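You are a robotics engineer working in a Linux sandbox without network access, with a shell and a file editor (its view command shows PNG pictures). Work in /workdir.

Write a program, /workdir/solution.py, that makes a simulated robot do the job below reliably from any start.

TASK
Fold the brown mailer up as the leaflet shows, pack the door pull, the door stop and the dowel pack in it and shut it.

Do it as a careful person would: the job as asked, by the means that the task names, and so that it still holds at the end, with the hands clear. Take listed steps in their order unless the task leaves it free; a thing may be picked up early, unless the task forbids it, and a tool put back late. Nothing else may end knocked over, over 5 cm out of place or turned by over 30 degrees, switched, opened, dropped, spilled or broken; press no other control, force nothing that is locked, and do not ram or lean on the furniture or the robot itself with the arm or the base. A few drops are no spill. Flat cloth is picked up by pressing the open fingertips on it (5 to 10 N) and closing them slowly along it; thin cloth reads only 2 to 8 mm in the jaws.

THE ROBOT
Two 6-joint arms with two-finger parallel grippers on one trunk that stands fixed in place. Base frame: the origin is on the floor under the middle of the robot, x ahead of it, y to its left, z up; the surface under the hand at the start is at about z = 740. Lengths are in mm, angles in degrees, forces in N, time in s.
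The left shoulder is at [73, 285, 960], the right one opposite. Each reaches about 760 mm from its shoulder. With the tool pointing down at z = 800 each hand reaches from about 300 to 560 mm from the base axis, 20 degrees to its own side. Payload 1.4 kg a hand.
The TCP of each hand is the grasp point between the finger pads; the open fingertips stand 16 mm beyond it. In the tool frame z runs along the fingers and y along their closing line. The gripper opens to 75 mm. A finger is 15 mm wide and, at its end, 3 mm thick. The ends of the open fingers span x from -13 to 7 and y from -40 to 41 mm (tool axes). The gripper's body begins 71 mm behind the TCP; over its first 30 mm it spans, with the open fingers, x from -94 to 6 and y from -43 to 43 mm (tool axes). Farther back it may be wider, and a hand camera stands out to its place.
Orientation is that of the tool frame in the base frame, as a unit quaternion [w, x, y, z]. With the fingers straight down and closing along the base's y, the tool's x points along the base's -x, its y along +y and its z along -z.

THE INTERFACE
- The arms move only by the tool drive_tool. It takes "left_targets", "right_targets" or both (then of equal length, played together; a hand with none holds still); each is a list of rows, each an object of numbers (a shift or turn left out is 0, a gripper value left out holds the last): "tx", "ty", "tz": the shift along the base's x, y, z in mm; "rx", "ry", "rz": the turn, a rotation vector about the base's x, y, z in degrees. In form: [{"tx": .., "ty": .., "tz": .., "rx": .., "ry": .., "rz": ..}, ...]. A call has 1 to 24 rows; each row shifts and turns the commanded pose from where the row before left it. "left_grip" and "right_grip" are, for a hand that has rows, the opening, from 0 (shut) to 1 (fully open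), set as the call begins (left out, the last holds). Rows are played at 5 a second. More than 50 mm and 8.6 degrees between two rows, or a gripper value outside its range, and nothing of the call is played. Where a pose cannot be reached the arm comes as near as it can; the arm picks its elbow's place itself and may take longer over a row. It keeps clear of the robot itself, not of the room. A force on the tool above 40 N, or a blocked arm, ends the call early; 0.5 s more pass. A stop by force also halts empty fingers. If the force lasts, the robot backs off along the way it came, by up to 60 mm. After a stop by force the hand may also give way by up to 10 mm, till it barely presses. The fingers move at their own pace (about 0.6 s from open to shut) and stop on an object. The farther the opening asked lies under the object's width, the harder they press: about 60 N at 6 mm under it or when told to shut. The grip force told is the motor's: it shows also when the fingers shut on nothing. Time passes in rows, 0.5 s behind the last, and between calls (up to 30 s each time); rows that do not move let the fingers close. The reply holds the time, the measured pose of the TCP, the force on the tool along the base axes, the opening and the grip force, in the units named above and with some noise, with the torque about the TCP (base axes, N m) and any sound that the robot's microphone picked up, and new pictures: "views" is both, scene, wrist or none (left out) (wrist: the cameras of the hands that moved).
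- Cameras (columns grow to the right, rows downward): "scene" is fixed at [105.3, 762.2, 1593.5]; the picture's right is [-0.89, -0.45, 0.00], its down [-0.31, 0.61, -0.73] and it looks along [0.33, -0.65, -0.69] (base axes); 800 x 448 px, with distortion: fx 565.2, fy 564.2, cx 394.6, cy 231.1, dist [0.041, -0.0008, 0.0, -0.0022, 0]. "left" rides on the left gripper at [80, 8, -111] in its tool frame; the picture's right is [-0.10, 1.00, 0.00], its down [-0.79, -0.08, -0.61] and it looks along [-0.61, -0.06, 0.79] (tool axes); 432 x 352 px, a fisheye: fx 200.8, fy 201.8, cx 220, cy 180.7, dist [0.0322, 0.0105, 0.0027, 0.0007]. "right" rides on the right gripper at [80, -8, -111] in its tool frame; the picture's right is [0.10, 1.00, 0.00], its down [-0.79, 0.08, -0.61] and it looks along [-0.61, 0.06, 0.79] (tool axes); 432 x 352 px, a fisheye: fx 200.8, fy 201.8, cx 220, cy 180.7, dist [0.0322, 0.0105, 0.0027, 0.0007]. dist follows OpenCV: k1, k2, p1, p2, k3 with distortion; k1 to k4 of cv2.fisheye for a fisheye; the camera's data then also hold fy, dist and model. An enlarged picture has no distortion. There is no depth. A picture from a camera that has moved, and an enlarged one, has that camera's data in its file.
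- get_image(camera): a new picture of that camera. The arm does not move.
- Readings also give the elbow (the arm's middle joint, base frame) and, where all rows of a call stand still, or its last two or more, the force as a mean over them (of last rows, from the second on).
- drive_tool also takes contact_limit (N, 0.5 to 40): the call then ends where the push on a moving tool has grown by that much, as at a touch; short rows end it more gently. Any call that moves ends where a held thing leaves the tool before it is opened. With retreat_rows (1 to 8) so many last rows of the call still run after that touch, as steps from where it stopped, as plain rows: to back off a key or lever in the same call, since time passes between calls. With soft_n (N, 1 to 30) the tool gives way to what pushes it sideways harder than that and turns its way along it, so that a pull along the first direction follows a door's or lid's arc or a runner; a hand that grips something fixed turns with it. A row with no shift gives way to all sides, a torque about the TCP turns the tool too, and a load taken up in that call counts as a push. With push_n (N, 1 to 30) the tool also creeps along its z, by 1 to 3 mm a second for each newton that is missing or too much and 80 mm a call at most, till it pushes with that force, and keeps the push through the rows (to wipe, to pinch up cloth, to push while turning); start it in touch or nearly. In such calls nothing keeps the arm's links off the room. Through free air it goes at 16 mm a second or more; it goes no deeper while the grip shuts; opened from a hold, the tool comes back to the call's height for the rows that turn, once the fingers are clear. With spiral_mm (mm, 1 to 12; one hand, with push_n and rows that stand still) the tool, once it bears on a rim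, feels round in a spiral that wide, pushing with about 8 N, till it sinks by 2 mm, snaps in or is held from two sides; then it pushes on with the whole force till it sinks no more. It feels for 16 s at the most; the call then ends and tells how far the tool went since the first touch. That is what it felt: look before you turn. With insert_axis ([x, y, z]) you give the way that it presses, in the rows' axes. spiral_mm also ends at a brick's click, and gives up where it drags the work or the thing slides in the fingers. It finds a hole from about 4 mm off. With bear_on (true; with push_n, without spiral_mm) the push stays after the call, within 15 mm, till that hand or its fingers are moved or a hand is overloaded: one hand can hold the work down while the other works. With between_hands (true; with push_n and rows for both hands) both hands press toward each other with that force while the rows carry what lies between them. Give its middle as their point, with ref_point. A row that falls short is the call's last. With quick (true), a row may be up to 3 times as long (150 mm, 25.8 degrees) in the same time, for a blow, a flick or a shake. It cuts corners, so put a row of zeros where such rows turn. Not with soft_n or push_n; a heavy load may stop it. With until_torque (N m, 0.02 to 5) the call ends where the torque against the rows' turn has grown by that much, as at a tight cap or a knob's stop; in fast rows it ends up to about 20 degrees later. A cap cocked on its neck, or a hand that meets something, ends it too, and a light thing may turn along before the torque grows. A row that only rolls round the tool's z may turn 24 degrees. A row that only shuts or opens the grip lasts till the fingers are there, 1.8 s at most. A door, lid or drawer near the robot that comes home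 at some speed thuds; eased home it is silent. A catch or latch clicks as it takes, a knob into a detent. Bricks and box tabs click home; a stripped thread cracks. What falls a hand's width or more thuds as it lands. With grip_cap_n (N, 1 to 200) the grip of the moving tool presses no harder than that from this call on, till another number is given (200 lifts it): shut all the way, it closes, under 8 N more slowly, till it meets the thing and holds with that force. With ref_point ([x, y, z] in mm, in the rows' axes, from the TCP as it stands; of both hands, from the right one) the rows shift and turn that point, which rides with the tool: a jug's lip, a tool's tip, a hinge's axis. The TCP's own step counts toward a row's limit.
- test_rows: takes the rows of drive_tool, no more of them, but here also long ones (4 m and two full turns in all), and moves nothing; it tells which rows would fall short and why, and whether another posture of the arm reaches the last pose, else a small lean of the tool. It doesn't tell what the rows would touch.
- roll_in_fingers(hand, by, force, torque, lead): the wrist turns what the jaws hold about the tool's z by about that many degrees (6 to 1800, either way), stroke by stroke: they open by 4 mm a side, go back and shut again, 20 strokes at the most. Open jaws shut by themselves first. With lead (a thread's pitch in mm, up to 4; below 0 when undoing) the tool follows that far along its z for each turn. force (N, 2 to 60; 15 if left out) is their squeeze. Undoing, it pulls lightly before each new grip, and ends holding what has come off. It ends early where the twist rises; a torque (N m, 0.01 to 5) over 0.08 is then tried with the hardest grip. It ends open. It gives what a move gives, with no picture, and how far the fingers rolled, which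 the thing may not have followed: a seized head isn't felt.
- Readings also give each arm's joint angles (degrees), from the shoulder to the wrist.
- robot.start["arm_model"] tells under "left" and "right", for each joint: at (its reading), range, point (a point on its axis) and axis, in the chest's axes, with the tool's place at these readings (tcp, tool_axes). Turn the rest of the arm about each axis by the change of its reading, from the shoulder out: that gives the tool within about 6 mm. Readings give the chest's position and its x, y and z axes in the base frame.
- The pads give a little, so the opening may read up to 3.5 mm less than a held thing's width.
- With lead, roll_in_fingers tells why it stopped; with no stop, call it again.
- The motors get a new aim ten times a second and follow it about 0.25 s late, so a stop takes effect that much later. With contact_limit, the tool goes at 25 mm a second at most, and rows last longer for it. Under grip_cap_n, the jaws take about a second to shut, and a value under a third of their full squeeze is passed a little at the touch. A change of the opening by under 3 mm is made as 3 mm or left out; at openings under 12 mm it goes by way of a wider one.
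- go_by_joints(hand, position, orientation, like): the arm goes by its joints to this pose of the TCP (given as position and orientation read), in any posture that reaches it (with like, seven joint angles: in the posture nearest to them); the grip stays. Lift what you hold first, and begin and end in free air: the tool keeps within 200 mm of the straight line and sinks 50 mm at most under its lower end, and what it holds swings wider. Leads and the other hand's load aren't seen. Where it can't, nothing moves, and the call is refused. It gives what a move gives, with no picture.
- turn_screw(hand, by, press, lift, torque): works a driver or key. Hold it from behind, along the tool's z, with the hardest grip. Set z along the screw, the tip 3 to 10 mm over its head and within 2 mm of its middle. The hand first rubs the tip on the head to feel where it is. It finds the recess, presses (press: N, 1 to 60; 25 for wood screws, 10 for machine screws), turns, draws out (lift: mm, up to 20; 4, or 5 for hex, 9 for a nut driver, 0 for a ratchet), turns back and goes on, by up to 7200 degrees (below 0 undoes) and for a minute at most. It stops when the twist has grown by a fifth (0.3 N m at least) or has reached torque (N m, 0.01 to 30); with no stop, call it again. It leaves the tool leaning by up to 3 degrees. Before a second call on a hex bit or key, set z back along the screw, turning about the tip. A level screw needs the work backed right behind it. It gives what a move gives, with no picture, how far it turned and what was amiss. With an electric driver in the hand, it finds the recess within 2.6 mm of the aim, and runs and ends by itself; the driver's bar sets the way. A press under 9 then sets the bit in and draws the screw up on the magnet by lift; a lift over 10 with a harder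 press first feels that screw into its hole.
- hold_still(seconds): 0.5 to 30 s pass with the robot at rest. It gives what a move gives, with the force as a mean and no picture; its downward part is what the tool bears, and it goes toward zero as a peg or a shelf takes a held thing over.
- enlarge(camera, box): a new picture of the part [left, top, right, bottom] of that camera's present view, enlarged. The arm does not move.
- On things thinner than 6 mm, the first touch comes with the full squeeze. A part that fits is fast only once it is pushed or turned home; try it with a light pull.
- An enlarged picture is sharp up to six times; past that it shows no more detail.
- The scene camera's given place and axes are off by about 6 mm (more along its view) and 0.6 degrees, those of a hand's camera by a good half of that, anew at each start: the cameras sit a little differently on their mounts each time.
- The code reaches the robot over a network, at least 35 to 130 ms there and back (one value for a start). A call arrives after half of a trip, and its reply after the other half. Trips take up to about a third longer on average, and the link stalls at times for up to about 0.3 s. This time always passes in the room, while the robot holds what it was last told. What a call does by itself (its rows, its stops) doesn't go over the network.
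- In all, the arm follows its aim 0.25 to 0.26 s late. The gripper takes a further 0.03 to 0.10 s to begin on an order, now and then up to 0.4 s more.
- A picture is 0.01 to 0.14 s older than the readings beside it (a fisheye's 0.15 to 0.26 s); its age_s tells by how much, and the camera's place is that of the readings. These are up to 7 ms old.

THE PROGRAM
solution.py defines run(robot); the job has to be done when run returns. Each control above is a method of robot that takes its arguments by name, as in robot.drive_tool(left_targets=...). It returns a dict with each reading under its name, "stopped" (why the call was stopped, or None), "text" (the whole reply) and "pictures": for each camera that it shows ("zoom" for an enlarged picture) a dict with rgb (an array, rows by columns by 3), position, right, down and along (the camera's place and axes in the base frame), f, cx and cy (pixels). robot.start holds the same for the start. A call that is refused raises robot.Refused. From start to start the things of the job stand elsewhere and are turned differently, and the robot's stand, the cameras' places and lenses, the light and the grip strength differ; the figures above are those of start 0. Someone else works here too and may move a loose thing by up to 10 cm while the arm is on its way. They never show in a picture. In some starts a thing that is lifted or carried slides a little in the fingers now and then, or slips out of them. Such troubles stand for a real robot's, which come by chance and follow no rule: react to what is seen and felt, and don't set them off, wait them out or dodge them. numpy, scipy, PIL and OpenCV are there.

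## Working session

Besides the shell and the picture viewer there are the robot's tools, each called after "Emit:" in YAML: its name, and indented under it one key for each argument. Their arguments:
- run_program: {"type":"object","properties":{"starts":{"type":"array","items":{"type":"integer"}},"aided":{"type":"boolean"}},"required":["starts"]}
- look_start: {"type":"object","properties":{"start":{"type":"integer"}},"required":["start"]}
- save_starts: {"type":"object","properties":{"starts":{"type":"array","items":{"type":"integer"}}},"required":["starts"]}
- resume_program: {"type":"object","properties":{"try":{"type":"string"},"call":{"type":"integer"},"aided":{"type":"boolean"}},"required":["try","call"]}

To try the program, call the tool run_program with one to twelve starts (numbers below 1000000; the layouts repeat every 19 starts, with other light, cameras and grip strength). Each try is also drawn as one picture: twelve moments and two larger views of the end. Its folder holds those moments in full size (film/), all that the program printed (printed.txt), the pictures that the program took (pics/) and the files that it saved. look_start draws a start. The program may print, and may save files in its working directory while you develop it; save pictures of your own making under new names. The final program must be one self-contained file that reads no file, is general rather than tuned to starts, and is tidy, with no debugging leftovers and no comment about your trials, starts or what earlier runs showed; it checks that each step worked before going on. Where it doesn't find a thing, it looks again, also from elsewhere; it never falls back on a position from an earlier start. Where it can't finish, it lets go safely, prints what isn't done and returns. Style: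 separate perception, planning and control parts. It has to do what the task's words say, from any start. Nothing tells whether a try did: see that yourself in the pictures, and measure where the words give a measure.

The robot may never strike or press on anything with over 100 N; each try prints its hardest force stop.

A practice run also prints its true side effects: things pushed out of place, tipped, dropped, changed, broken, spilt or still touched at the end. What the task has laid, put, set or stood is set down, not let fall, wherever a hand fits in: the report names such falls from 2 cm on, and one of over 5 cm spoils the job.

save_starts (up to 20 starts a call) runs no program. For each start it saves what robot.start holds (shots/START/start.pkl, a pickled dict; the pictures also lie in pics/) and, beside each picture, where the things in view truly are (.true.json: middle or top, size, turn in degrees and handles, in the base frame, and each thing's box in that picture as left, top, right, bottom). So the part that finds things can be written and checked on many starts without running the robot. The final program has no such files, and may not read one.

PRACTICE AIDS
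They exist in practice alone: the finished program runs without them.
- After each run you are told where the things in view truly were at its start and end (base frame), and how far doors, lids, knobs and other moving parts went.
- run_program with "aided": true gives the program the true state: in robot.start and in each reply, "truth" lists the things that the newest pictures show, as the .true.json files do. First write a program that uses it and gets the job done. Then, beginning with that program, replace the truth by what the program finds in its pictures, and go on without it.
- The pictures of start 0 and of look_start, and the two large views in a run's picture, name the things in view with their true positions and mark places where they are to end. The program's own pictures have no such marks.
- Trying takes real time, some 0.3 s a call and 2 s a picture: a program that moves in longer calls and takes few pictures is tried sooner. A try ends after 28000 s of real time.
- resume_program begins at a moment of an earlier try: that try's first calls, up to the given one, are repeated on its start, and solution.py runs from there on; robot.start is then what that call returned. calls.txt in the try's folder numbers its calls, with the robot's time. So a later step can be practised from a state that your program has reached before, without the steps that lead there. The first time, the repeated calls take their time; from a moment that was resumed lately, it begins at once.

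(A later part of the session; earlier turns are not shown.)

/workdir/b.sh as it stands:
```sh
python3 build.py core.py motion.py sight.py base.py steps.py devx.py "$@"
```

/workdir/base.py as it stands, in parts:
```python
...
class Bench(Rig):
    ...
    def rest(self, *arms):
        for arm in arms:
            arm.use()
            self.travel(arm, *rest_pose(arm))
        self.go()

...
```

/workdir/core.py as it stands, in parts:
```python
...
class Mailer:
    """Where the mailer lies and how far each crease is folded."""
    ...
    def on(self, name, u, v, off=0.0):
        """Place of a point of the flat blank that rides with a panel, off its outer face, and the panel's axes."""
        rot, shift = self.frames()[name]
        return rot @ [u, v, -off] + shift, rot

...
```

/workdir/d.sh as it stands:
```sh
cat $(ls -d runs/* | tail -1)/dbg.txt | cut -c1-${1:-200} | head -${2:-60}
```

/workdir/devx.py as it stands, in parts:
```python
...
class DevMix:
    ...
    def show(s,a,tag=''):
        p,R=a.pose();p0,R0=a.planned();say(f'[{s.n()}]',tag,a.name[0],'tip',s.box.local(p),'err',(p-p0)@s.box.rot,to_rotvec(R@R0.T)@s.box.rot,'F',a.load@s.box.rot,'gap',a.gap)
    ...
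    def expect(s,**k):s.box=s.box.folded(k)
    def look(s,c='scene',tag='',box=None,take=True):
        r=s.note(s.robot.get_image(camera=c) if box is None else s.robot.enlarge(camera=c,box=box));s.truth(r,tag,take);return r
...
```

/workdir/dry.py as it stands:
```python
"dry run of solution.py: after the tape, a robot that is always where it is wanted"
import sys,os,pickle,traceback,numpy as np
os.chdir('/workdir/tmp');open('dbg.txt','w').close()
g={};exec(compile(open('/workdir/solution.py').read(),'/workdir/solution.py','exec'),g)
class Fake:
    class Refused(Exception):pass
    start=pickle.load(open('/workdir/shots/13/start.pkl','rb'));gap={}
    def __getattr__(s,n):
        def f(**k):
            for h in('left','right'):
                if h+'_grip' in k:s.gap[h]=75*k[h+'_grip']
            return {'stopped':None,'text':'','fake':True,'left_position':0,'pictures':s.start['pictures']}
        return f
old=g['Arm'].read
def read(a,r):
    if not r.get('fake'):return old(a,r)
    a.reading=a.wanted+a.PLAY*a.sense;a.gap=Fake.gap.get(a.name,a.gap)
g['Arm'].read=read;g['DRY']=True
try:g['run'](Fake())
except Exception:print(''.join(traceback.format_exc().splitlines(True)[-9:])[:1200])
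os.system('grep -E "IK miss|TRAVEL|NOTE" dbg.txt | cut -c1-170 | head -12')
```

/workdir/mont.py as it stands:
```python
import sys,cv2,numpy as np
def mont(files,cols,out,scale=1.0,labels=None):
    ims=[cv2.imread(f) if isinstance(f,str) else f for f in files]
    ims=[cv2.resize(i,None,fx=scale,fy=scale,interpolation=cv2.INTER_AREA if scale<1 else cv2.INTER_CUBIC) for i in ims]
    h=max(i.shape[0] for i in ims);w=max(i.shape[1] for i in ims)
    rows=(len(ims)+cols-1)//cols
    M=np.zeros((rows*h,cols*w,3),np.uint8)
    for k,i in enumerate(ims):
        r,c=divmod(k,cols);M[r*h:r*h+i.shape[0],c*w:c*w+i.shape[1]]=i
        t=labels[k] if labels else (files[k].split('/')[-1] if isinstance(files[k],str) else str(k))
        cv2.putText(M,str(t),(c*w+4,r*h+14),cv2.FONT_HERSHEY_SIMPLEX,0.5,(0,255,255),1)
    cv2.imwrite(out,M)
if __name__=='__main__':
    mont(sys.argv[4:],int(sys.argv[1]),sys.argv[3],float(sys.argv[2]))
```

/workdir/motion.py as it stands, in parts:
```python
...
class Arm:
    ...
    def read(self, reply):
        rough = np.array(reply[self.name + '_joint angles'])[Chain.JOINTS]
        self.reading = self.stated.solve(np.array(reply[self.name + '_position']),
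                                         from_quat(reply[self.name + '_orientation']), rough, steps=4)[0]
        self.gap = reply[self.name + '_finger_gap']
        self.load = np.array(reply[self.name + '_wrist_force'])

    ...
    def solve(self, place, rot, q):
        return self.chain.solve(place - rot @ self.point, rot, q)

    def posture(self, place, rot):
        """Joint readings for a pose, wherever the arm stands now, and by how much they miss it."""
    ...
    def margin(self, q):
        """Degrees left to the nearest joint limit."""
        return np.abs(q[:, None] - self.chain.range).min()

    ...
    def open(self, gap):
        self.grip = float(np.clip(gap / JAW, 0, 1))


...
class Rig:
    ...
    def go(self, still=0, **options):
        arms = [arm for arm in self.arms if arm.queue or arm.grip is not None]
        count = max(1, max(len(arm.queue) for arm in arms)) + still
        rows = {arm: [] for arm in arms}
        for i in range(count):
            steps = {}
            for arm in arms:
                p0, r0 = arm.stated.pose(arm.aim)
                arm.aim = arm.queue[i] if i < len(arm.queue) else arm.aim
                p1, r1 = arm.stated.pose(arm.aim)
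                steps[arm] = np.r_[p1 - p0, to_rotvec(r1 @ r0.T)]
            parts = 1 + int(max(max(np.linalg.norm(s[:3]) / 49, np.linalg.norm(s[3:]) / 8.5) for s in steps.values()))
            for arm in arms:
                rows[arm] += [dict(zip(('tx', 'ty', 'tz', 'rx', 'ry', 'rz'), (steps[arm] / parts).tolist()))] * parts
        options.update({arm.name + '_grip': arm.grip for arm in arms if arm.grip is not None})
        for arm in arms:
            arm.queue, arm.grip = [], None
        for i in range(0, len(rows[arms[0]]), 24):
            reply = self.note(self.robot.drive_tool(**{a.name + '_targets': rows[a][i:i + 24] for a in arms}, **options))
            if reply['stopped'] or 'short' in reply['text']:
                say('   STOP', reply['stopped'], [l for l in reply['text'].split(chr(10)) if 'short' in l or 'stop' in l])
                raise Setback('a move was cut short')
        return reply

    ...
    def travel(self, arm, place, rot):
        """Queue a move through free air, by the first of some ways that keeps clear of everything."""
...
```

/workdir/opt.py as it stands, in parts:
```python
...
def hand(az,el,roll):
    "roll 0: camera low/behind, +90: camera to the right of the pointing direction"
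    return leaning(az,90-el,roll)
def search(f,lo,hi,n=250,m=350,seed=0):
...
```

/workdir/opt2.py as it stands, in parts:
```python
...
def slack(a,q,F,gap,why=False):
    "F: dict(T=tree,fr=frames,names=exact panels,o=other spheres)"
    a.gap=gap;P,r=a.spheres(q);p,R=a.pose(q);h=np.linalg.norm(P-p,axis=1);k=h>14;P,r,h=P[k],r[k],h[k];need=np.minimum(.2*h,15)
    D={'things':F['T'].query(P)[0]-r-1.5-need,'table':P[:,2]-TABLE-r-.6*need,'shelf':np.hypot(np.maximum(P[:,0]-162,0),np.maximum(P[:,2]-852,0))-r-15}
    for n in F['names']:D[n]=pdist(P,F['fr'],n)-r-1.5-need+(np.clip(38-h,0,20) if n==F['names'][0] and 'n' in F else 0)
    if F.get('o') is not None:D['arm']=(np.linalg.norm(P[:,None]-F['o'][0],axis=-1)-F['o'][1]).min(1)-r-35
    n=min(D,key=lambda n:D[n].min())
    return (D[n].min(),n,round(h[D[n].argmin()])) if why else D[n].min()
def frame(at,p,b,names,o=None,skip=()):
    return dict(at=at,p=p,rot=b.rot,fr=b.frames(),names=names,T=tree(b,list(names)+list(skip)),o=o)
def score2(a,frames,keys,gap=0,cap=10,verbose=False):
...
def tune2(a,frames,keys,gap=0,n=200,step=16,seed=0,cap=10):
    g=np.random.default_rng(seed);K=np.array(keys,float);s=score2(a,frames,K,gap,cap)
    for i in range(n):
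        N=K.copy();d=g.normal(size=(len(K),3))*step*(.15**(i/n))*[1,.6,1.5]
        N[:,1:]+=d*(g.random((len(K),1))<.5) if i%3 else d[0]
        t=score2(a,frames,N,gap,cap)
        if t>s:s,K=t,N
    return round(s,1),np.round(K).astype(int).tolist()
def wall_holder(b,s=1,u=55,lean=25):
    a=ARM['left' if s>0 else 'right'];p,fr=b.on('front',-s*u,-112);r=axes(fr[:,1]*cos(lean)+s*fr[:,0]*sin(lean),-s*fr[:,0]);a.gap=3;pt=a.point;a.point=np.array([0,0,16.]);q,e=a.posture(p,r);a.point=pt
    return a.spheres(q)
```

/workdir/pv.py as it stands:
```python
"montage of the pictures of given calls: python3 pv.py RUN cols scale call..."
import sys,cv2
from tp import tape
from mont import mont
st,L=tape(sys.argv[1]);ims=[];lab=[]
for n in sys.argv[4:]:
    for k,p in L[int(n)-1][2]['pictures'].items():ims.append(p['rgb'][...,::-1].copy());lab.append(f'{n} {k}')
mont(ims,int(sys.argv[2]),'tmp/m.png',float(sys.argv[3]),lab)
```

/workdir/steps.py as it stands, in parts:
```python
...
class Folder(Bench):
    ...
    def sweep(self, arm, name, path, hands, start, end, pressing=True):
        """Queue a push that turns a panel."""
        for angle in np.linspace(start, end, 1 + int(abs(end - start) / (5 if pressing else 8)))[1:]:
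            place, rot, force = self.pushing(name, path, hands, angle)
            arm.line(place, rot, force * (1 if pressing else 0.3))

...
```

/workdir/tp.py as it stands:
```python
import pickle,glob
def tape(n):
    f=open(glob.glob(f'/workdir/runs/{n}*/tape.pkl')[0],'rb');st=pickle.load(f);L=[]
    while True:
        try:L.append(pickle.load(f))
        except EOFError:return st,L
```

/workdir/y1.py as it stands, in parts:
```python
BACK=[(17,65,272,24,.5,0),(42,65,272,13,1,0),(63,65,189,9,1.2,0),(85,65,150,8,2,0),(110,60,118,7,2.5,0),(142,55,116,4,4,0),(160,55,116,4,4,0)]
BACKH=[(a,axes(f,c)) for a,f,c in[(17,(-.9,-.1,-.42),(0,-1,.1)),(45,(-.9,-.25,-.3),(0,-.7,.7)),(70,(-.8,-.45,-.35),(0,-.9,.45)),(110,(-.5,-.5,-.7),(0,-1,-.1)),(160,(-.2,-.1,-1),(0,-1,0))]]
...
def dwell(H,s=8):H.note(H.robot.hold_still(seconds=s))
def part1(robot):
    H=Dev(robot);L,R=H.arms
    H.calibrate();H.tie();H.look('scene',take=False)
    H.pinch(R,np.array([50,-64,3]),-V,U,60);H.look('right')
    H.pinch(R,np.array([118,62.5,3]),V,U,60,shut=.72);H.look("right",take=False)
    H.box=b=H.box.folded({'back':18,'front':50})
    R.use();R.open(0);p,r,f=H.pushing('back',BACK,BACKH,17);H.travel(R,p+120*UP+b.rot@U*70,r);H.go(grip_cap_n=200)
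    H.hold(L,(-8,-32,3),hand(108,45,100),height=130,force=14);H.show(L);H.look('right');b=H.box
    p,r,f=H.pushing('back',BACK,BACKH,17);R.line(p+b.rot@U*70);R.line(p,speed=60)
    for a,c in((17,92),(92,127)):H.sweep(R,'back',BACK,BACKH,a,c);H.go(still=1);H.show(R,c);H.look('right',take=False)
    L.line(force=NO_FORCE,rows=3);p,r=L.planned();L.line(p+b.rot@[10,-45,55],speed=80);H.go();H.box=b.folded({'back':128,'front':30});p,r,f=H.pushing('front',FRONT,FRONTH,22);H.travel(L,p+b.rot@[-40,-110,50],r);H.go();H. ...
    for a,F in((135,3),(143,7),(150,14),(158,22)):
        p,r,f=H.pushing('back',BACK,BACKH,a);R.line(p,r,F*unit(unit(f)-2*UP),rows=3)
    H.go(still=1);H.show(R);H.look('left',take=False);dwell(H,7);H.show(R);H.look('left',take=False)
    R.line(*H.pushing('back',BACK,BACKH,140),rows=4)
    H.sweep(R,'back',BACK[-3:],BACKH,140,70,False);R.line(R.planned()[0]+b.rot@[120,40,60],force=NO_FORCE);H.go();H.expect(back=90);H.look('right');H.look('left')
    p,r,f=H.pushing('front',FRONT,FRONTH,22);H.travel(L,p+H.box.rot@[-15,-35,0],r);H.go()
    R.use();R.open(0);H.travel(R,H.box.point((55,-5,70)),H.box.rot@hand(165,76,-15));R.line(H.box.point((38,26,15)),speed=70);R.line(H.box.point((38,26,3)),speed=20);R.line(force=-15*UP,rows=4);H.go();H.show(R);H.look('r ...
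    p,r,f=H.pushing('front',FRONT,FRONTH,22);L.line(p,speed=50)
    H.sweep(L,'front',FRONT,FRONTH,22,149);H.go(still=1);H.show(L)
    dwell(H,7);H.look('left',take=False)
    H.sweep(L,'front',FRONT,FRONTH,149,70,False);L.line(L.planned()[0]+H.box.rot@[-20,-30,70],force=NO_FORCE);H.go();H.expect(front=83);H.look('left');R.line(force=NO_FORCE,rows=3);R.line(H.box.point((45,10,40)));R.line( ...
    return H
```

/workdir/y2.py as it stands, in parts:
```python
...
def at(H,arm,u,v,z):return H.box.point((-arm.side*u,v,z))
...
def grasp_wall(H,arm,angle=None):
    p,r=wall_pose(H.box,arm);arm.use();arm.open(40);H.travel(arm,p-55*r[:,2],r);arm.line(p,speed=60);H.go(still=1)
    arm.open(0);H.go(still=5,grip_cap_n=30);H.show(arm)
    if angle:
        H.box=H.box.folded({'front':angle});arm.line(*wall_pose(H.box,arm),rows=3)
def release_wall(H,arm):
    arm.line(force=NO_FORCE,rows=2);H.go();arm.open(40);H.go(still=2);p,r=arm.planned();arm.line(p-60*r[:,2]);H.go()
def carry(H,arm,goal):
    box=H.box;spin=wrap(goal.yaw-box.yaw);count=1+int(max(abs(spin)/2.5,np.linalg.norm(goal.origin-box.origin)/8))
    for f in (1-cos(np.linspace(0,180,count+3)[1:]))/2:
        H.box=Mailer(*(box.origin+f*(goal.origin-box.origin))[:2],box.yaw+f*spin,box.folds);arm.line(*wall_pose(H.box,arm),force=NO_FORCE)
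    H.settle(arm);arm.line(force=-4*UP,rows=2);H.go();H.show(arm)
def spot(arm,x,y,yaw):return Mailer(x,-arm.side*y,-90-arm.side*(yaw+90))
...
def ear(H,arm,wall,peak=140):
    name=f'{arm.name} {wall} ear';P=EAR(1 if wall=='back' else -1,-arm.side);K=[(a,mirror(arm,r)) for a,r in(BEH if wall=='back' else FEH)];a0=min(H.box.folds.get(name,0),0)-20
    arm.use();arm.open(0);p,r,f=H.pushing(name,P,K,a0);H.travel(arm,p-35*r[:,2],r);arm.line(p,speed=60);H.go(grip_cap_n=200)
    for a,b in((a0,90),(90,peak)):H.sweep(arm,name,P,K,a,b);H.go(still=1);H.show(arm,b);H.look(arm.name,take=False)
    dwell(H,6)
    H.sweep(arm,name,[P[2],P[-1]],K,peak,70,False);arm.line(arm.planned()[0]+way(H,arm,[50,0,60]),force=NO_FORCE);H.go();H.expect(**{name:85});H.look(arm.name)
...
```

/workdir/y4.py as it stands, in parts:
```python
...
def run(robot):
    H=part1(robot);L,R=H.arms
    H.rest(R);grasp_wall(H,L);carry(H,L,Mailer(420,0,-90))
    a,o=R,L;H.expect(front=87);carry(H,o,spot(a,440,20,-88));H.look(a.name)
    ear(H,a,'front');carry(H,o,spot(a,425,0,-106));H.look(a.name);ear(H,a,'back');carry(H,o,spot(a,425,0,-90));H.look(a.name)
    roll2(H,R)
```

```bash
cd /workdir && cat > g19.py <<'E'
from opt2 import *
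import sys
R=ARM['right'];name='right back ear'
ST=((-25,150,98,6),(15,150,98,6),(55,150,98,6),(90,146,98,6),(143,153,92,3))
for X,Y,A in [(425,0,-106),(425,30,-125),(410,0,-85)] if sys.argv[1]=='0' else [(400,40,-100),(430,60,-140),(400,-20,-65)]:
    FF=[]
    for a,u,v,o in ST:
        F=[]
        for w in (70,88):
            b=Mailer(X,Y,A,{'front':85,'back':w,'right front ear':84,'left front ear':86,'left back ear':86,name:a})
            p,fr=b.on(name,u,v,o);f=frame(a,p,b,[name,'right wing'],wall_holder(b));f['n']=fr[:,2];F.append(f)
        FF.append(F)
    print(X,Y,A)
    for F in FF:
        def f(x):
            Rr=F[0]['rot']@hand(*x);S=[]
            if Rr[:,2]@F[0]['n']<-.15:return -99
            q,e=R.posture(F[0]['p'],Rr)
            if e>1:return -50-e
            s=min(slack(R,q,F[0],0),margin(R,q)-8)
            if s<-15:return s
            q,e=R.chain.solve(F[1]['p']-Rr@R.point,Rr,q,steps=8)
            return min(s,slack(R,q,F[1],0),margin(R,q)-8-e)
        print('  ',F[0]['at'],[(s,x.round().astype(int).tolist()) for s,x in [(float(s),x) for s,x in search(f,[90,8,-180],[260,75,180],n=160,m=150)]],flush=True)
E
(python3 g19.py 0 > tmp/a.txt &) ; time python3 g19.py 1 > tmp/b.txt; sleep 5; cat tmp/a.txt tmp/b.txt
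```

```text
425 0 -106
   -25 [(-4.3, [213, 43, 154]), (-12.0, [233, 56, -180]), (-16.6, [226, 65, -165])]
   15 [(8.1, [198, 18, 69]), (8.0, [201, 21, 83]), (4.4, [219, 42, 154])]
   55 [(12.8, [176, 24, 92]), (12.2, [168, 25, 91]), (7.0, [170, 46, 139])]
   90 [(9.9, [160, 39, 118]), (8.8, [151, 48, 121]), (8.8, [159, 34, 108])]
   143 [(-1.2, [117, 43, -23]), (-1.8, [110, 43, -20]), (-1.9, [131, 51, -30])]
425 30 -125
   -25 [(2.3, [248, 46, 134]), (1.9, [238, 40, 123]), (1.8, [238, 38, 109])]
   15 [(10.3, [214, 21, 83]), (9.0, [200, 16, 72]), (4.9, [249, 34, -121])]
   55 [(5.2, [198, 23, 100]), (3.8, [186, 34, 105]), (0.7, [208, 28, -46])]
   90 [(2.7, [171, 41, -22]), (2.2, [132, 36, 25]), (0.3, [180, 23, 100])]
   143 [(-3.0, [141, 52, -23]), (-3.1, [123, 43, -9]), (-3.7, [145, 67, -60])]
410 0 -85
   -25 [(-28.3, [238, 73, -103]), (-61.8, [225, 62, -126]), (-83.2, [208, 30, -117])]
   15 [(5.0, [178, 20, 93]), (4.9, [179, 20, 83]), (0.8, [180, 36, 123])]
   55 [(12.8, [176, 24, 92]), (12.2, [168, 25, 91]), (7.0, [170, 46, 139])]
   90 [(14.8, [150, 38, 110]), (14.4, [152, 25, 90]), (12.0, [144, 39, 114])]
   143 [(-1.2, [103, 40, -26]), (-1.4, [118, 46, -27]), (-2.2, [110, 45, -22])]
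400 40 -100
   -25 [(-4.4, [227, 43, -114]), (-16.7, [226, 64, -180]), (-17.1, [240, 71, -180])]
   15 [(9.0, [202, 19, 93]), (8.1, [198, 18, 69]), (8.0, [201, 21, 83])]
   55 [(12.8, [176, 24, 92]), (12.2, [168, 25, 91]), (7.0, [170, 46, 139])]
   90 [(10.8, [156, 41, 114]), (10.4, [155, 42, 116]), (8.7, [145, 48, 113])]
   143 [(-1.2, [117, 43, -23]), (-1.8, [110, 43, -20]), (-1.9, [131, 51, -30])]
430 60 -140
   -25 [(7.8, [252, 26, 93]), (7.5, [260, 33, 96]), (6.6, [260, 35, 96])]
   15 [(9.7, [220, 26, 100]), (4.4, [235, 41, 155]), (4.3, [237, 41, 158])]
   55 [(1.6, [160, 48, -125]), (0.5, [164, 42, -102]), (-0.5, [221, 10, 89])]
   90 [(2.6, [131, 33, 33]), (2.3, [169, 40, -105]), (2.3, [187, 43, -66])]
   143 [(-3.3, [132, 45, -13]), (-3.7, [168, 48, -46]), (-7.2, [163, 41, -21])]
400 -20 -65
   -25 [(-73.6, [245, 75, -80]), (-74.3, [245, 75, -74]), (-99.0, [237, 74, 165])]
   15 [(-11.6, [182, 60, -157]), (-15.1, [173, 28, -120]), (-18.0, [187, 64, -9])]
   55 [(10.4, [161, 28, 95]), (6.6, [167, 42, 111]), (6.6, [170, 48, 160])]
   90 [(14.4, [150, 41, 117]), (13.1, [152, 47, 133]), (12.1, [150, 45, 132])]
   143 [(-1.2, [103, 40, -26]), (-1.5, [118, 46, -27]), (-2.2, [110, 45, -22])]
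real	0m37.006s
user	0m36.013s
sys	0m0.121s
```

```bash
cd /workdir && cat > g20.py <<'E'
from opt2 import *
import sys
R=ARM['right'];name='right back ear';fe=float(sys.argv[1])
ST=((-20,152,98,6),(15,150,98,6),(55,150,98,6),(90,146,102,6),(118,148,104,4),(143,153,104,3))
for X,Y,A in [(425,0,-106),(425,30,-118)]:
    FF=[]
    for w in (70,86):
        F=[]
        for a,u,v,o in ST:
            b=Mailer(X,Y,A,{'front':85,'back':w,'right front ear':fe,'left front ear':86,'left back ear':86,name:a})
            p,fr=b.on(name,u,v,o);f=frame(a,p,b,[name,'right wing','right front ear','back'],wall_holder(b));f['n']=fr[:,2];F.append(f)
        FF.append(F)
    sc,K=tune2(R,FF,[(-20,208,22,85),(55,185,24,95),(143,165,35,105)],n=170,step=9,cap=12);print(fe,X,Y,A,sc,K)
    score2(R,FF[1:],K,verbose=True)
E
(python3 g20.py 84 > tmp/a.txt &) ; time python3 g20.py 0 > tmp/b.txt; sleep 8; cat tmp/a.txt tmp/b.txt
```

```text
84.0 425 0 -106 -0.1 [[-20, 199, 20, 93], [55, 174, 26, 97], [143, 153, 25, 110]]
   -20 [ -4.4  73.3  62.   64.1  21.3 -17.7] slack 5 right back ear 36 miss 0.0 marg 19
   15 [ -5.1  54.4 101.2  16.   22.9  14.3] slack 8 right back ear 36 miss 0.0 marg 21
   55 [ -1.7  44.4 128.4 -28.2  32.5  47.2] slack 13 things 101 miss 0.0 marg 30
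   90 [  3.4  45.1 137.7 -52.7  41.2  69.7] slack 8 things 122 miss 0.0 marg 20
   118 [  8.8  46.8 140.9 -64.9  50.8  84.1] slack 2 things 122 miss 0.0 marg 17
   143 [ 13.5  48.6 140.7 -70.1  60.   94.4] slack -2 right front ear 65 miss 0.0 marg 17
84.0 425 30 -118 -1.6 [[-20, 205, 22, 94], [55, 187, 26, 104], [143, 154, 27, 114]]
   -20 [-1.9 56.8 96.3 24.1 22.   7. ] slack 5 right back ear 36 miss 0.0 marg 20
   15 [ -1.   48.  119.3 -10.   25.6  33.6] slack 9 table 122 miss 0.0 marg 24
   55 [  4.1  44.2 136.2 -41.4  35.5  60.9] slack 9 table 122 miss 0.0 marg 22
   90 [ 11.4  46.2 145.6 -67.7  50.9  84.9] slack 6 things 110 miss 0.0 marg 12
   118 [ 19.1  47.6 148.  -76.8  66.6  99. ] slack -1 things 122 miss 0.0 marg 10
   143 [ 25.7  48.  146.8 -77.4  80.8 109.3] slack -3 right wing 101 miss 0.0 marg 9
0.0 425 0 -106 4.3 [[-20, 202, 22, 82], [55, 176, 24, 89], [143, 148, 27, 110]]
   -20 [ -3.3  74.1  57.   70.7  23.8 -31.6] slack 5 right back ear 36 miss 0.0 marg 17
   15 [-4.4 55.  97.2 23.8 22.6 -0.3] slack 8 right back ear 36 miss 0.0 marg 21
   55 [ -1.8  45.  126.7 -26.7  29.8  37.9] slack 14 things 91 miss 0.0 marg 28
   90 [  3.6  45.4 138.4 -55.7  41.4  67. ] slack 12 things 110 miss 0.0 marg 20
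   118 [  9.9  46.4 142.8 -67.6  54.4  84.5] slack 5 things 122 miss 0.0 marg 15
   143 [ 15.9  46.7 143.2 -70.3  66.9  97.5] slack 2 things 122 miss 0.0 marg 15
0.0 425 30 -118 -0.1 [[-20, 211, 22, 95], [55, 189, 23, 100], [143, 150, 28, 110]]
   -20 [-1.2 62.5 83.9 44.  22.4 -6.2] slack 7 right back ear 36 miss 0.0 marg 20
   15 [ -0.9  50.3 113.1   1.5  23.1  23.7] slack 9 table 122 miss 0.0 marg 21
   55 [  3.4  46.2 134.6 -42.8  31.7  56.6] slack 9 table 122 miss 0.0 marg 23
   90 [ 11.3  47.4 145.7 -71.   50.5  82.6] slack 7 things 110 miss 0.0 marg 12
   118 [ 20.2  47.4 148.8 -78.4  69.4  97. ] slack 3 right wing 101 miss 0.0 marg 9
   143 [ 27.8  46.1 147.6 -75.7  86.3 108. ] slack -1 right wing 110 miss 0.0 marg 10
real	0m12.650s
user	0m12.225s
sys	0m0.064s
```

```bash
cd /workdir && cat > g21.py <<'E'
from opt2 import *
import sys
R=ARM['right'];name='right front ear';be=float(sys.argv[1])
ST=((-20,150,102,6),(15,150,102,6),(55,148,104,6),(90,143,106,6),(118,148,102,4),(143,153,98,3))
for X,Y,A in [(425,0,-106),(440,20,-88),(425,0,-97)]:
    FF=[]
    for w in (66,84):
        F=[]
        for a,u,v,o in ST:
            b=Mailer(X,Y,A,{'front':84,'back':w,'right back ear':be,'left front ear':86,'left back ear':86,name:a})
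            p,fr=b.on(name,u,-v,o);f=frame(a,p,b,[name,'right back ear','front'],wall_holder(b));f['n']=fr[:,2];F.append(f)
        FF.append(F)
    for K0 in ([(-20,135,52,-10),(60,162,41,0),(143,175,43,35)],[(-20,150,35,-70),(60,175,30,-80),(143,200,35,-95)]):
        sc,K=tune2(R,FF,K0,n=170,step=9,cap=12);print(be,X,Y,A,sc,K)
    if A==-106:score2(R,FF[1:],K,verbose=True)
E
(python3 g21.py 85 > tmp/a.txt &) ; time python3 g21.py -10 > tmp/b.txt; sleep 8; cat tmp/a.txt tmp/b.txt
```

```text
85.0 425 0 -106 -1.9 [[-20, 143, 64, -46], [60, 167, 52, -29], [143, 179, 46, 38]]
85.0 425 0 -106 -8.2 [[-20, 134, 66, -27], [60, 163, 64, -51], [143, 195, 52, 1]]
   -20 [ 43.2  12.1 140.8   3.9  96.1 -13. ] slack -5 right front ear 39 miss 0.0 marg 17
   15 [ 37.6  11.3 142.3   0.9  88.7 -40.2] slack -4 right front ear 47 miss 0.0 marg 16
   55 [ 33.5  13.7 138.3   3.6  80.7 -69.2] slack -3 right front ear 47 miss 0.0 marg 20
   90 [ 30.4  18.4 129.6   9.9  71.4 -66.9] slack -1 right front ear 39 miss 0.0 marg 28
   118 [ 28.5  24.  122.8  12.5  63.8 -60.8] slack -4 right front ear 39 miss 0.0 marg 35
   143 [ 28.2  28.  119.5  11.6  57.5 -53.6] slack -5 things 215 miss 0.0 marg 38
85.0 440 20 -88 0.4 [[-20, 140, 50, -16], [60, 168, 35, -19], [143, 174, 37, 42]]
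85.0 440 20 -88 -10.3 [[-20, 108, 48, -11], [60, 156, 41, -11], [143, 165, 58, -3]]
85.0 425 0 -97 -1.1 [[-20, 152, 53, 11], [60, 174, 31, 11], [143, 173, 42, 59]]
85.0 425 0 -97 -10.8 [[-20, 127, 65, -24], [60, 149, 72, -37], [143, 194, 51, -10]]
-10.0 425 0 -106 -1.9 [[-20, 143, 64, -46], [60, 167, 52, -29], [143, 179, 46, 38]]
-10.0 425 0 -106 -8.2 [[-20, 134, 66, -27], [60, 163, 64, -51], [143, 195, 52, 1]]
   -20 [ 43.2  12.1 140.8   3.9  96.1 -13. ] slack -5 right front ear 39 miss 0.0 marg 17
   15 [ 37.6  11.3 142.3   0.9  88.7 -40.2] slack -4 right front ear 47 miss 0.0 marg 16
   55 [ 33.5  13.7 138.3   3.6  80.7 -69.2] slack -3 right front ear 47 miss 0.0 marg 20
   90 [ 30.4  18.4 129.6   9.9  71.4 -66.9] slack -1 right front ear 39 miss 0.0 marg 28
   118 [ 28.5  24.  122.8  12.5  63.8 -60.8] slack -4 right front ear 39 miss 0.0 marg 35
   143 [ 28.2  28.  119.5  11.6  57.5 -53.6] slack -5 things 215 miss 0.0 marg 38
-10.0 440 20 -88 0.4 [[-20, 140, 50, -16], [60, 168, 35, -19], [143, 174, 37, 42]]
-10.0 440 20 -88 -10.3 [[-20, 108, 48, -11], [60, 156, 41, -11], [143, 165, 58, -3]]
-10.0 425 0 -97 -1.0 [[-20, 152, 53, 13], [60, 174, 31, 11], [143, 173, 42, 61]]
-10.0 425 0 -97 -10.8 [[-20, 127, 65, -24], [60, 149, 72, -37], [143, 194, 51, -10]]
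real	0m40.397s
user	0m38.725s
sys	0m0.031s
```

```bash
cd /workdir && python3 - <<'E'
s=open('motion.py').read()
s=s.replace("""        count = max(1, max(len(arm.queue) for arm in arms)) + still
""","""        if not arms:
            return None
        count = max(1, max(len(arm.queue) for arm in arms)) + still
""")
open('motion.py','w').write(s)
s=open('y4.py').read()
s=s.replace("H.expect(front=87);carry(H,o,spot(a,440,20,-88));H.look(a.name)\n    ear(H,a,'front');carry(H,o,spot(a,425,0,-106));H.look(a.name);ear(H,a,'back');carry(H,o,spot(a,425,0,-90));H.look(a.name)","H.expect(front=85);carry(H,o,spot(a,425,0,-106));H.look(a.name)\n    ear(H,a,'back');carry(H,o,spot(a,440,20,-88));H.look(a.name);ear(H,a,'front')")
s='''BEH=[(-20,hand(202,22,82)),(55,hand(176,24,89)),(143,hand(148,27,110))]
_E=EAR
EAR=lambda s,m:_E(s,m) if s<0 else [(a,m*u,v,o,f,g) for a,u,v,o,f,g in[(-45,152,98,6,0,0),(0,150,98,6,0,0),(55,150,98,6,.8,2),(90,146,102,6,1.2,0),(145,153,104,3,2,-3)]]
'''+s
open('y4.py','w').write(s)
E
sh b.sh y1.py y2.py y3.py y4.py 059_start13:111 && python3 dry.py
```

```text
(no output)
```

Emit:
resume_program:
  try: "059_start13"
  call: 111
  aided: true

```text
start 13: the program ran to its end; ended at 409 s after 55 calls; force stops 0; side effects: fittings front is still touched; fittings right inner is still touched; picture: runs/065_start13/film.png
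truly, at the start (base frame, mm): brown mailer middle [391.0, -43.0, 741.0], turned -131.0 degrees; door pull middle [493.0, 400.0, 748.0], turned -93.0 degrees; brown mailer inside top [394.0, -46.0, 743.0], turned -131.0 degrees; door stop middle [296.0, -409.0, 748.0], turned -58.0 degrees; dowel pack middle [652.0, -384.0, 748.0], turned -60.0 degrees; brown mailer front wall middle [315.0, 23.0, 741.0], turned to 0.0 degrees (shut 90.0, open 0.0); brown mailer right front ear middle [228.0, -78.0, 741.0], turned to -0.0 degrees (shut 90.0, open 0.0); brown mailer right wall top middle [268.0, -182.0, 741.0], turned to 0.0 degrees (shut 90.0, open 0.0); brown mailer right outer wall middle [295.0, -152.0, 741.0], turned to 0.0 degrees (shut 90.0, open 0.0); brown mailer right inner wall middle [242.0, -211.0, 741.0], turned to 0.0 degrees (shut 90.0, open 0.0); brown mailer left front ear middle [405.0, 123.0, 741.0], turned to -0.0 degrees (shut 90.0, open 0.0); brown mailer right back ear middle [377.0, -209.0, 741.0], turned to 0.0 degrees (shut 90.0, open 0.0); brown mailer left outer wall middle [486.0, 66.0, 741.0], turned to 0.0 degrees (shut 90.0, open 0.0); brown mailer back wall middle [466.0, -109.0, 741.0], turned to -0.0 degrees (shut 90.0, open 0.0); brown mailer right lid wing middle [458.0, -268.0, 741.0], turned to 0.0 degrees (shut 90.0, open 0.0); brown mailer left wall top middle [513.0, 96.0, 741.0], turned to 0.0 degrees (shut 90.0, open 0.0)
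truly, at the end (base frame, mm): brown mailer middle [440.0, 33.0, 741.0], turned -86.0 degrees; door pull middle [493.0, 400.0, 748.0], turned -93.0 degrees; brown mailer inside top [444.0, 34.0, 743.0], turned -86.0 degrees; door stop middle [296.0, -409.0, 748.0], turned -58.0 degrees; dowel pack middle [652.0, -384.0, 748.0], turned -60.0 degrees; brown mailer right inner wall middle [444.0, -33.0, 822.0], turned to 38.1 degrees (shut 90.0, open 0.0); brown mailer right wall top middle [446.0, -71.0, 817.0], turned to 46.7 degrees (shut 90.0, open 0.0); brown mailer front wall middle [374.0, 29.0, 778.0], turned to 86.5 degrees (shut 90.0, open 0.0); brown mailer right front ear middle [408.0, -70.0, 778.0], turned to 98.0 degrees (shut 90.0, open 0.0); brown mailer left front ear middle [365.0, 163.0, 777.0], turned to -0.8 degrees (shut 90.0, open 0.0); brown mailer right outer wall middle [446.0, -74.0, 778.0], turned to 90.7 degrees (shut 90.0, open 0.0); brown mailer right back ear middle [506.0, -58.0, 786.0], turned to 109.2 degrees (shut 90.0, open 0.0); brown mailer left outer wall middle [431.0, 178.0, 742.0], turned to 0.6 degrees (shut 90.0, open 0.0); brown mailer back wall middle [524.0, 39.0, 772.0], turned to 56.1 degrees (shut 90.0, open 0.0); brown mailer left wall top middle [428.0, 218.0, 742.0], turned to 1.2 degrees (shut 90.0, open 0.0); brown mailer right lid wing middle [587.0, -82.0, 854.0], turned to 0.1 degrees (shut 90.0, open 0.0)
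truly, parts that move: brown mailer front wall turns from 90 (shut) to 0 (open) degrees: 0 at the start, 0 to 89.7 on the way, 86.5 at the end; brown mailer right front ear turns from 90 (shut) to 0 (open) degrees: -0 at the start, -0.9 to 140.8 on the way, 98 at the end; brown mailer right wall top turns from 90 (shut) to 0 (open) degrees: 0 at the start, 0 to 50.5 on the way, 46.7 at the end; brown mailer right outer wall turns from 90 (shut) to 0 (open) degrees: 0 at the start, -0.2 to 90.9 on the way, 90.7 at the end; brown mailer right inner wall turns from 90 (shut) to 0 (open) degrees: 0 at the start, 0 to 38.1 on the way, 38.1 at the end; brown mailer left front ear turns from 90 (shut) to 0 (open) degrees: -0 at the start, -0.9 to -0 on the way, -0.8 at the end; brown mailer right back ear turns from 90 (shut) to 0 (open) degrees: 0 at the start, -17.6 to 109.2 on the way, 109.2 at the end; brown mailer left outer wall turns from 90 (shut) to 0 (open) degrees: 0 at the start, 0 to 2.2 on the way, 0.6 at the end
```

```bash
cd /workdir && sh d.sh 170 130 | sed 's/Lbe.*Rbe/Rbe/' | tail -44
```

```text
--- live after call 111
[111]  l tip [-56.8 -70.7  47.8] err [-1.8 -1.  -1.4] [-0.   0.3  0.1] F [-0.  -0.3 -0.5] gap 2.8
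[116]  l tip [-55.1 -72.7  45.9] err [-0.1 -4.6 -3.4] [-0.8  0.2 -0.2] F [0.5 1.7 0.4] gap 2.8
[117]  TRUTH 419 -0 z742 yaw -106.5 tilt 0 back=86 front=85 Lbe=-18 Lfe=-1 Rfe=-1
[120] 90 r tip [113.6  42.1  44.4] err [ 2.6 16.   1.8] [ 2.7 -0.4 -2.6] F [1.3 3.6 1.2] gap 0.0
[121]  TRUTH 405 3 z742 yaw -108.5 tilt 0 back=95 front=88 Lfe=-1 Rbe=28 Rfe=-1
[122] 140 r tip [82.4 56.  43. ] err [11.6 19.7 -2.1] [ 2.1 -1.3 -4.5] F [6.6 0.5 2.4] gap 0.0
[123]  TRUTH 405 20 z742 yaw -103.5 tilt 0 back=93 front=90 Lfe=-1 Rbe=45 Rfe=-1 Rtop=1
[126]  TRUTH 407 10 z742 yaw -106.5 tilt 0 back=89 front=88 Rbe=24 Rfe=-1 Rtop=1
[129]  l tip [-57.9 -69.5  46.7] err [-2.9 -3.8 -2.8] [-0.5  0.7 -0. ] F [1.  3.3 1.7] gap 2.8
[130]  TRUTH 435 19 z744 yaw -88.5 tilt 1 back=88 front=88 Rbe=24 Rfe=-1 Rtop=1
[132] 90 r tip [109.9 -28.9  42.8] err [-1.1 -0.9 -2.6] [-0.1 -0.3  0.2] F [ 2.6 -2.1  0.3] gap 0.0
[133]  TRUTH 434 26 z741 yaw -86.5 tilt 0 back=86 front=88 Rbe=24 Rfe=80 Rtop=1
[134] 140 r tip [ 68.6 -35.8  30.5] err [-1.9 -4.2 -1.4] [-0.9  0.3  0.6] F [ 1.5 -1.5  0.8] gap 0.0
[135]  TRUTH 434 26 z741 yaw -87.5 tilt 0 back=86 front=88 Rbe=24 Rfe=140 Rtop=1
[138]  TRUTH 433 26 z741 yaw -87.5 tilt 0 back=86 front=88 Rbe=24 Rfe=83 Rtop=1
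[140]  l tip [-62.2 -64.3  55.6] err [-2.7  1.3  1.7] [0.  0.4 0.3] F [ 1.9  2.2 -0.9] gap 2.8
[141]  TRUTH 434 28 z757 yaw -87.5 tilt 6 back=86 front=88 Lbe=-18 Lfe=-1 Louter=2 Ltop=2 Rfe=83 Rtop=1
[142]  r tip [235.6 -19.4   5.6] err [-2.4 -4.4 -1.4] [-0.6  0.3  0.7] F [ 1.9  1.2 -2.4] gap 0.0
[143]  TRUTH 435 28 z757 yaw -87.5 tilt 6 back=86 front=88 Rbe=24 Rfe=83
[144]  r tip [206.  -16.9  48.4] err [ 1.  -1.9 -6.6] [-0.5 -1.  -0.1] F [ 2.   1.2 -3.3] gap 0.0
[145]  TRUTH 435 31 z744 yaw -87.5 tilt 2 back=63 front=89 Rbe=29 Rfe=83 Rinner=14 Router=16 Rtop=15
[149]  r tip [103.8 -13.7 103.3] err [-0.2  1.3  0.3] [ 0.7 -0.2 -0.2] F [ 1.  -1.4 -1.6] gap 44.1
[150]  TRUTH 436 32 z742 yaw -87.5 tilt 0 back=46 front=88 Rbe=88 Rfe=89 Rinner=5 Router=88 Rtop=8
[151]  r tip [ 90.5  -7.  104.1] err [0.5 8.  9.1] [ 2.   0.9 -0. ] F [ 2.1 -0.1  1.8] gap 44.1
[152]  TRUTH 436 32 z742 yaw -87.5 tilt 0 back=47 front=88 Rbe=93 Rfe=90 Rinner=12 Router=90 Rtop=16
[153]  r tip [77.2 -5.4 94.1] err [-2.8  9.6 10.1] [2.4 1.4 0.3] F [ 2.7 -2.3  4.6] gap 44.1
[154]  TRUTH 436 32 z741 yaw -87.5 tilt 0 back=50 front=88 Rbe=99 Rfe=90 Rinner=13 Router=90 Rtop=43
[155]  r tip [73.1 -4.8 88.9] err [-2.9 10.2 22.9] [2.4 1.2 0.3] F [ 4.7 -4.2 10.3] gap 43.9
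[156]  TRUTH 436 32 z741 yaw -87.5 tilt 0 back=52 front=88 Rbe=102 Rfe=91 Rinner=17 Router=90 Rtop=50
[157]  r tip [72.1 -4.6 85.8] err [-5.9 10.4 35.8] [2.6 1.8 0.6] F [ 5.6 -5.2 15.1] gap 43.8
[158]  TRUTH 436 32 z741 yaw -87.5 tilt 0 back=53 front=88 Rbe=103 Rfe=96 Rinner=28 Router=91 Rtop=45
[159]  r tip [101.4  -4.1  82. ] err [-9.6 10.9 42. ] [2.6 2.4 0.8] F [ 5.1 -6.8 19.2] gap 29.6
[160]  TRUTH 436 32 z741 yaw -87.5 tilt 0 back=54 front=87 Rbe=105 Rfe=108 Rinner=34 Router=91 Rtop=44
[161]  r tip [77.4 -3.4 80.9] err [-33.6  11.7  50.9] [3.4 7.  2.1] F [ 0.4 -7.8 24. ] gap 0.0
[162]  TRUTH 436 32 z741 yaw -87.5 tilt 0 back=54 front=87 Rbe=107 Rfe=106 Rinner=38 Router=91 Rtop=43
[164]  TRUTH 436 32 z741 yaw -87.5 tilt 0 back=56 front=87 Rbe=109 Rfe=106 Rinner=38 Router=91 Rtop=46
[165]  r tip [66.8 -0.4 80.8] err [-44.2  14.6  50.8] [4.1 9.2 2.9] F [-1.9 -7.3 20.9] gap 24.5
[166]  TRUTH 439 31 z741 yaw -86.5 tilt 0 back=56 front=86 Lfe=-1 Ltop=1 Rbe=109 Rfe=98 Rinner=38 Router=91 Rtop=47
```

```bash
cd /workdir && python3 pv.py 065 3 1.05 117 121 123 126 145 154
```

```text
(no output)
```

View /workdir/tmp/m.png

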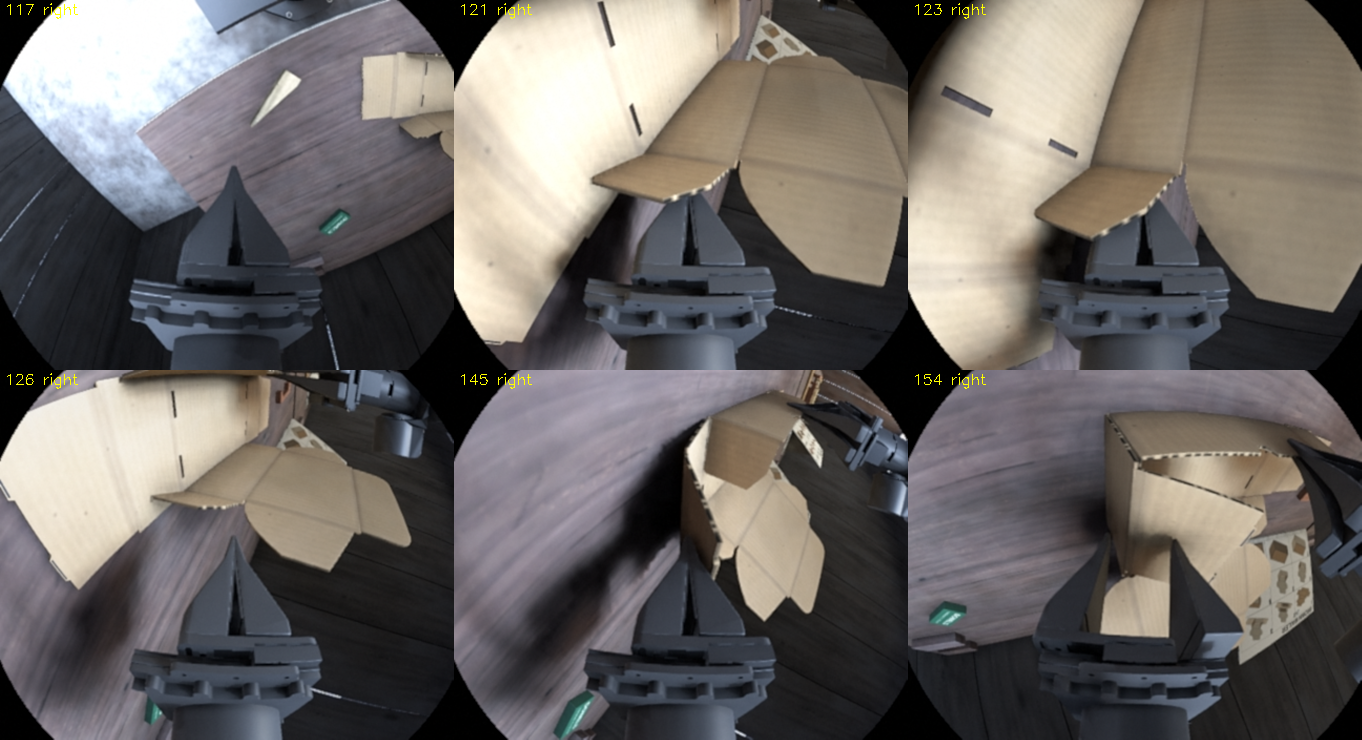

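```bash
cd /workdir
cat x9.py | cut -c1-220 | tail -12; tail -6 x10.py | cut -c1-250; grep -n "^\[10[0-9]\]\|^\[11[0-9]\]" runs/054_start13/dbg.txt | cut -c1-150
```

```text
    for a,c in((17,92),(92,127)):H.sweep(R,'back',BACK,BACKH,a,c);H.go(still=1);H.show(R,c);H.look('right',take=False)
    L.line(force=NO_FORCE,rows=3);p,r=L.planned();L.line(p+b.rot@[10,-45,55],speed=80);H.go();H.box=b.folded({'back':128,'front':30});p,r,f=H.pushing('front',FRONT,FRONTH,22);H.travel(L,p+b.rot@[-40,-110,50],r);H.go();H.
    H.sweep(R,'back',BACK,BACKH,127,148);H.go(still=1);H.show(R);dwell(H);H.show(R);H.look('left',take=False);H.look('right',take=False)
    H.sweep(R,'back',BACK[-3:],BACKH,148,70,False);R.line(R.planned()[0]+b.rot@[120,40,60],force=NO_FORCE);H.go();H.look('right');H.look('left')
    p,r,f=H.pushing('front',FRONT,FRONTH,22);H.travel(L,p+H.box.rot@[-15,-35,0],r);H.go()
    H.hold(R,(25,32,3),hand(170,74,0));H.show(R);H.look('right')
    p,r,f=H.pushing('front',FRONT,FRONTH,22);L.line(p,speed=50)
    for a,b in((22,92),(92,149)):H.sweep(L,'front',FRONT,FRONTH,a,b);H.go(still=1);H.show(L,b);H.look('left',take=False)
    dwell(H);H.look('left',take=False)
    H.sweep(L,'front',FRONT,FRONTH,149,70,False);L.line(L.planned()[0]+H.box.rot@[-20,-30,70],force=NO_FORCE);H.go();H.look('left');H.let_go(R,80);H.look('right')
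    return H
def run(robot):part1(robot)
    H.pinch(R,np.array([186,0,3]),U,-V,55,skew=25);H.look('right')
    H.travel(R,H.box.point((250,-40,130)),H.box.rot@hand(170,60,45));H.go()
    grasp_wall(H,L,1,88);H.look('right')
    ear(H,R,'right front ear',-1,FEH);ear(H,R,'right back ear',1,BEH)
    return H
def run(robot):part2(robot)
2:[104]  TRUTH 379 -36 z741 yaw -132.5 tilt 0 back=79 front=83 Lbe=-1 Lfe=-1 Rbe=-1 Rfe=-1
3:[110]  l tip [-54.6 -70.5  48. ] err [ 0.4 -0.9 -1.2] [ 0.  -0.2 -0.2] F [-0.3  0.5  0.8] gap 40.0
4:[111]  l tip [-53.4 -69.5  47.4] err [ 1.6  0.1 -1.7] [ 0.1 -0.2  0. ] F [-1.7 -0.8  4.4] gap 2.8
5:[112]  TRUTH 378 -36 z741 yaw -133.5 tilt 0 back=79 front=83 Lbe=-1 Lfe=-1 Rfe=-1
6:[114]  l tip [-54.7 -69.8  47.9] err [ 0.3 -0.2 -1.3] [-0.1  0.   0.1] F [-0.4  0.  -1.6] gap 2.8
7:[115]  TRUTH 419 1 z742 yaw -90.5 tilt 0 back=76 front=83 Lbe=-1 Lfe=-1 Rfe=-1
8:[119]  TRUTH 419 1 z741 yaw -90.5 tilt 0 back=76 front=82 Lbe=-1 Lfe=-1 Rfe=-1
```

```bash
cd /workdir && python3 - <<'E'
s=open('y1.py').read()
i=s.index("    for a,F in((135,3)");j=s.index("    H.sweep(R,'back',BACK[-3:]")
s=s[:i]+"    H.sweep(R,'back',BACK,BACKH,127,148);H.go(still=1);H.show(R);dwell(H,7);H.look('left',take=False)\n"+s[j:].replace("BACKH,140,70","BACKH,148,70").replace("H.expect(back=90)","H.expect(back=80)")
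open('y1.py','w').write(s)
s=open('y4.py').read()
s=s.replace("    H.rest(R);grasp_wall(H,L);carry(H,L,Mailer(420,0,-90))\n    a,o=R,L;H.expect(front=85);carry(H,o,spot(a,425,0,-106));H.look(a.name)\n","""    H.rest(L);grasp_wall(H,R,85)
    for a,o in((L,R),(R,L)):
        if a is R:release_wall(H,R);H.travel(R,at(H,R,250,-40,130),H.box.rot@hand(170,60,45));H.go();H.look('right');grasp_wall(H,L,85)
        carry(H,o,spot(a,425,0,-106));H.look(a.name)
    """).replace("ear(H,a,'front')\n","ear(H,a,'front')\n")
open('y4.py','w').write(s)
E
tail -8 y4.py; sh b.sh y1.py y2.py y3.py y4.py 051_start13:82 && python3 dry.py
```

```text
def run(robot):
    H=part1(robot);L,R=H.arms
    H.rest(L);grasp_wall(H,R,85)
    for a,o in((L,R),(R,L)):
        if a is R:release_wall(H,R);H.travel(R,at(H,R,250,-40,130),H.box.rot@hand(170,60,45));H.go();H.look('right');grasp_wall(H,L,85)
        carry(H,o,spot(a,425,0,-106));H.look(a.name)
        ear(H,a,'back');carry(H,o,spot(a,440,20,-88));H.look(a.name);ear(H,a,'front')
    roll2(H,R)
```

```bash
cd /workdir && sed -i 's/^    roll2(H,R)$/    H.expect(back=72);H.look("right");upright(H,R);roll2(H,R)/' y4.py && sh b.sh y1.py y2.py y3.py y4.py 051_start13:82 && python3 dry.py
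```

```text
(no output)
```

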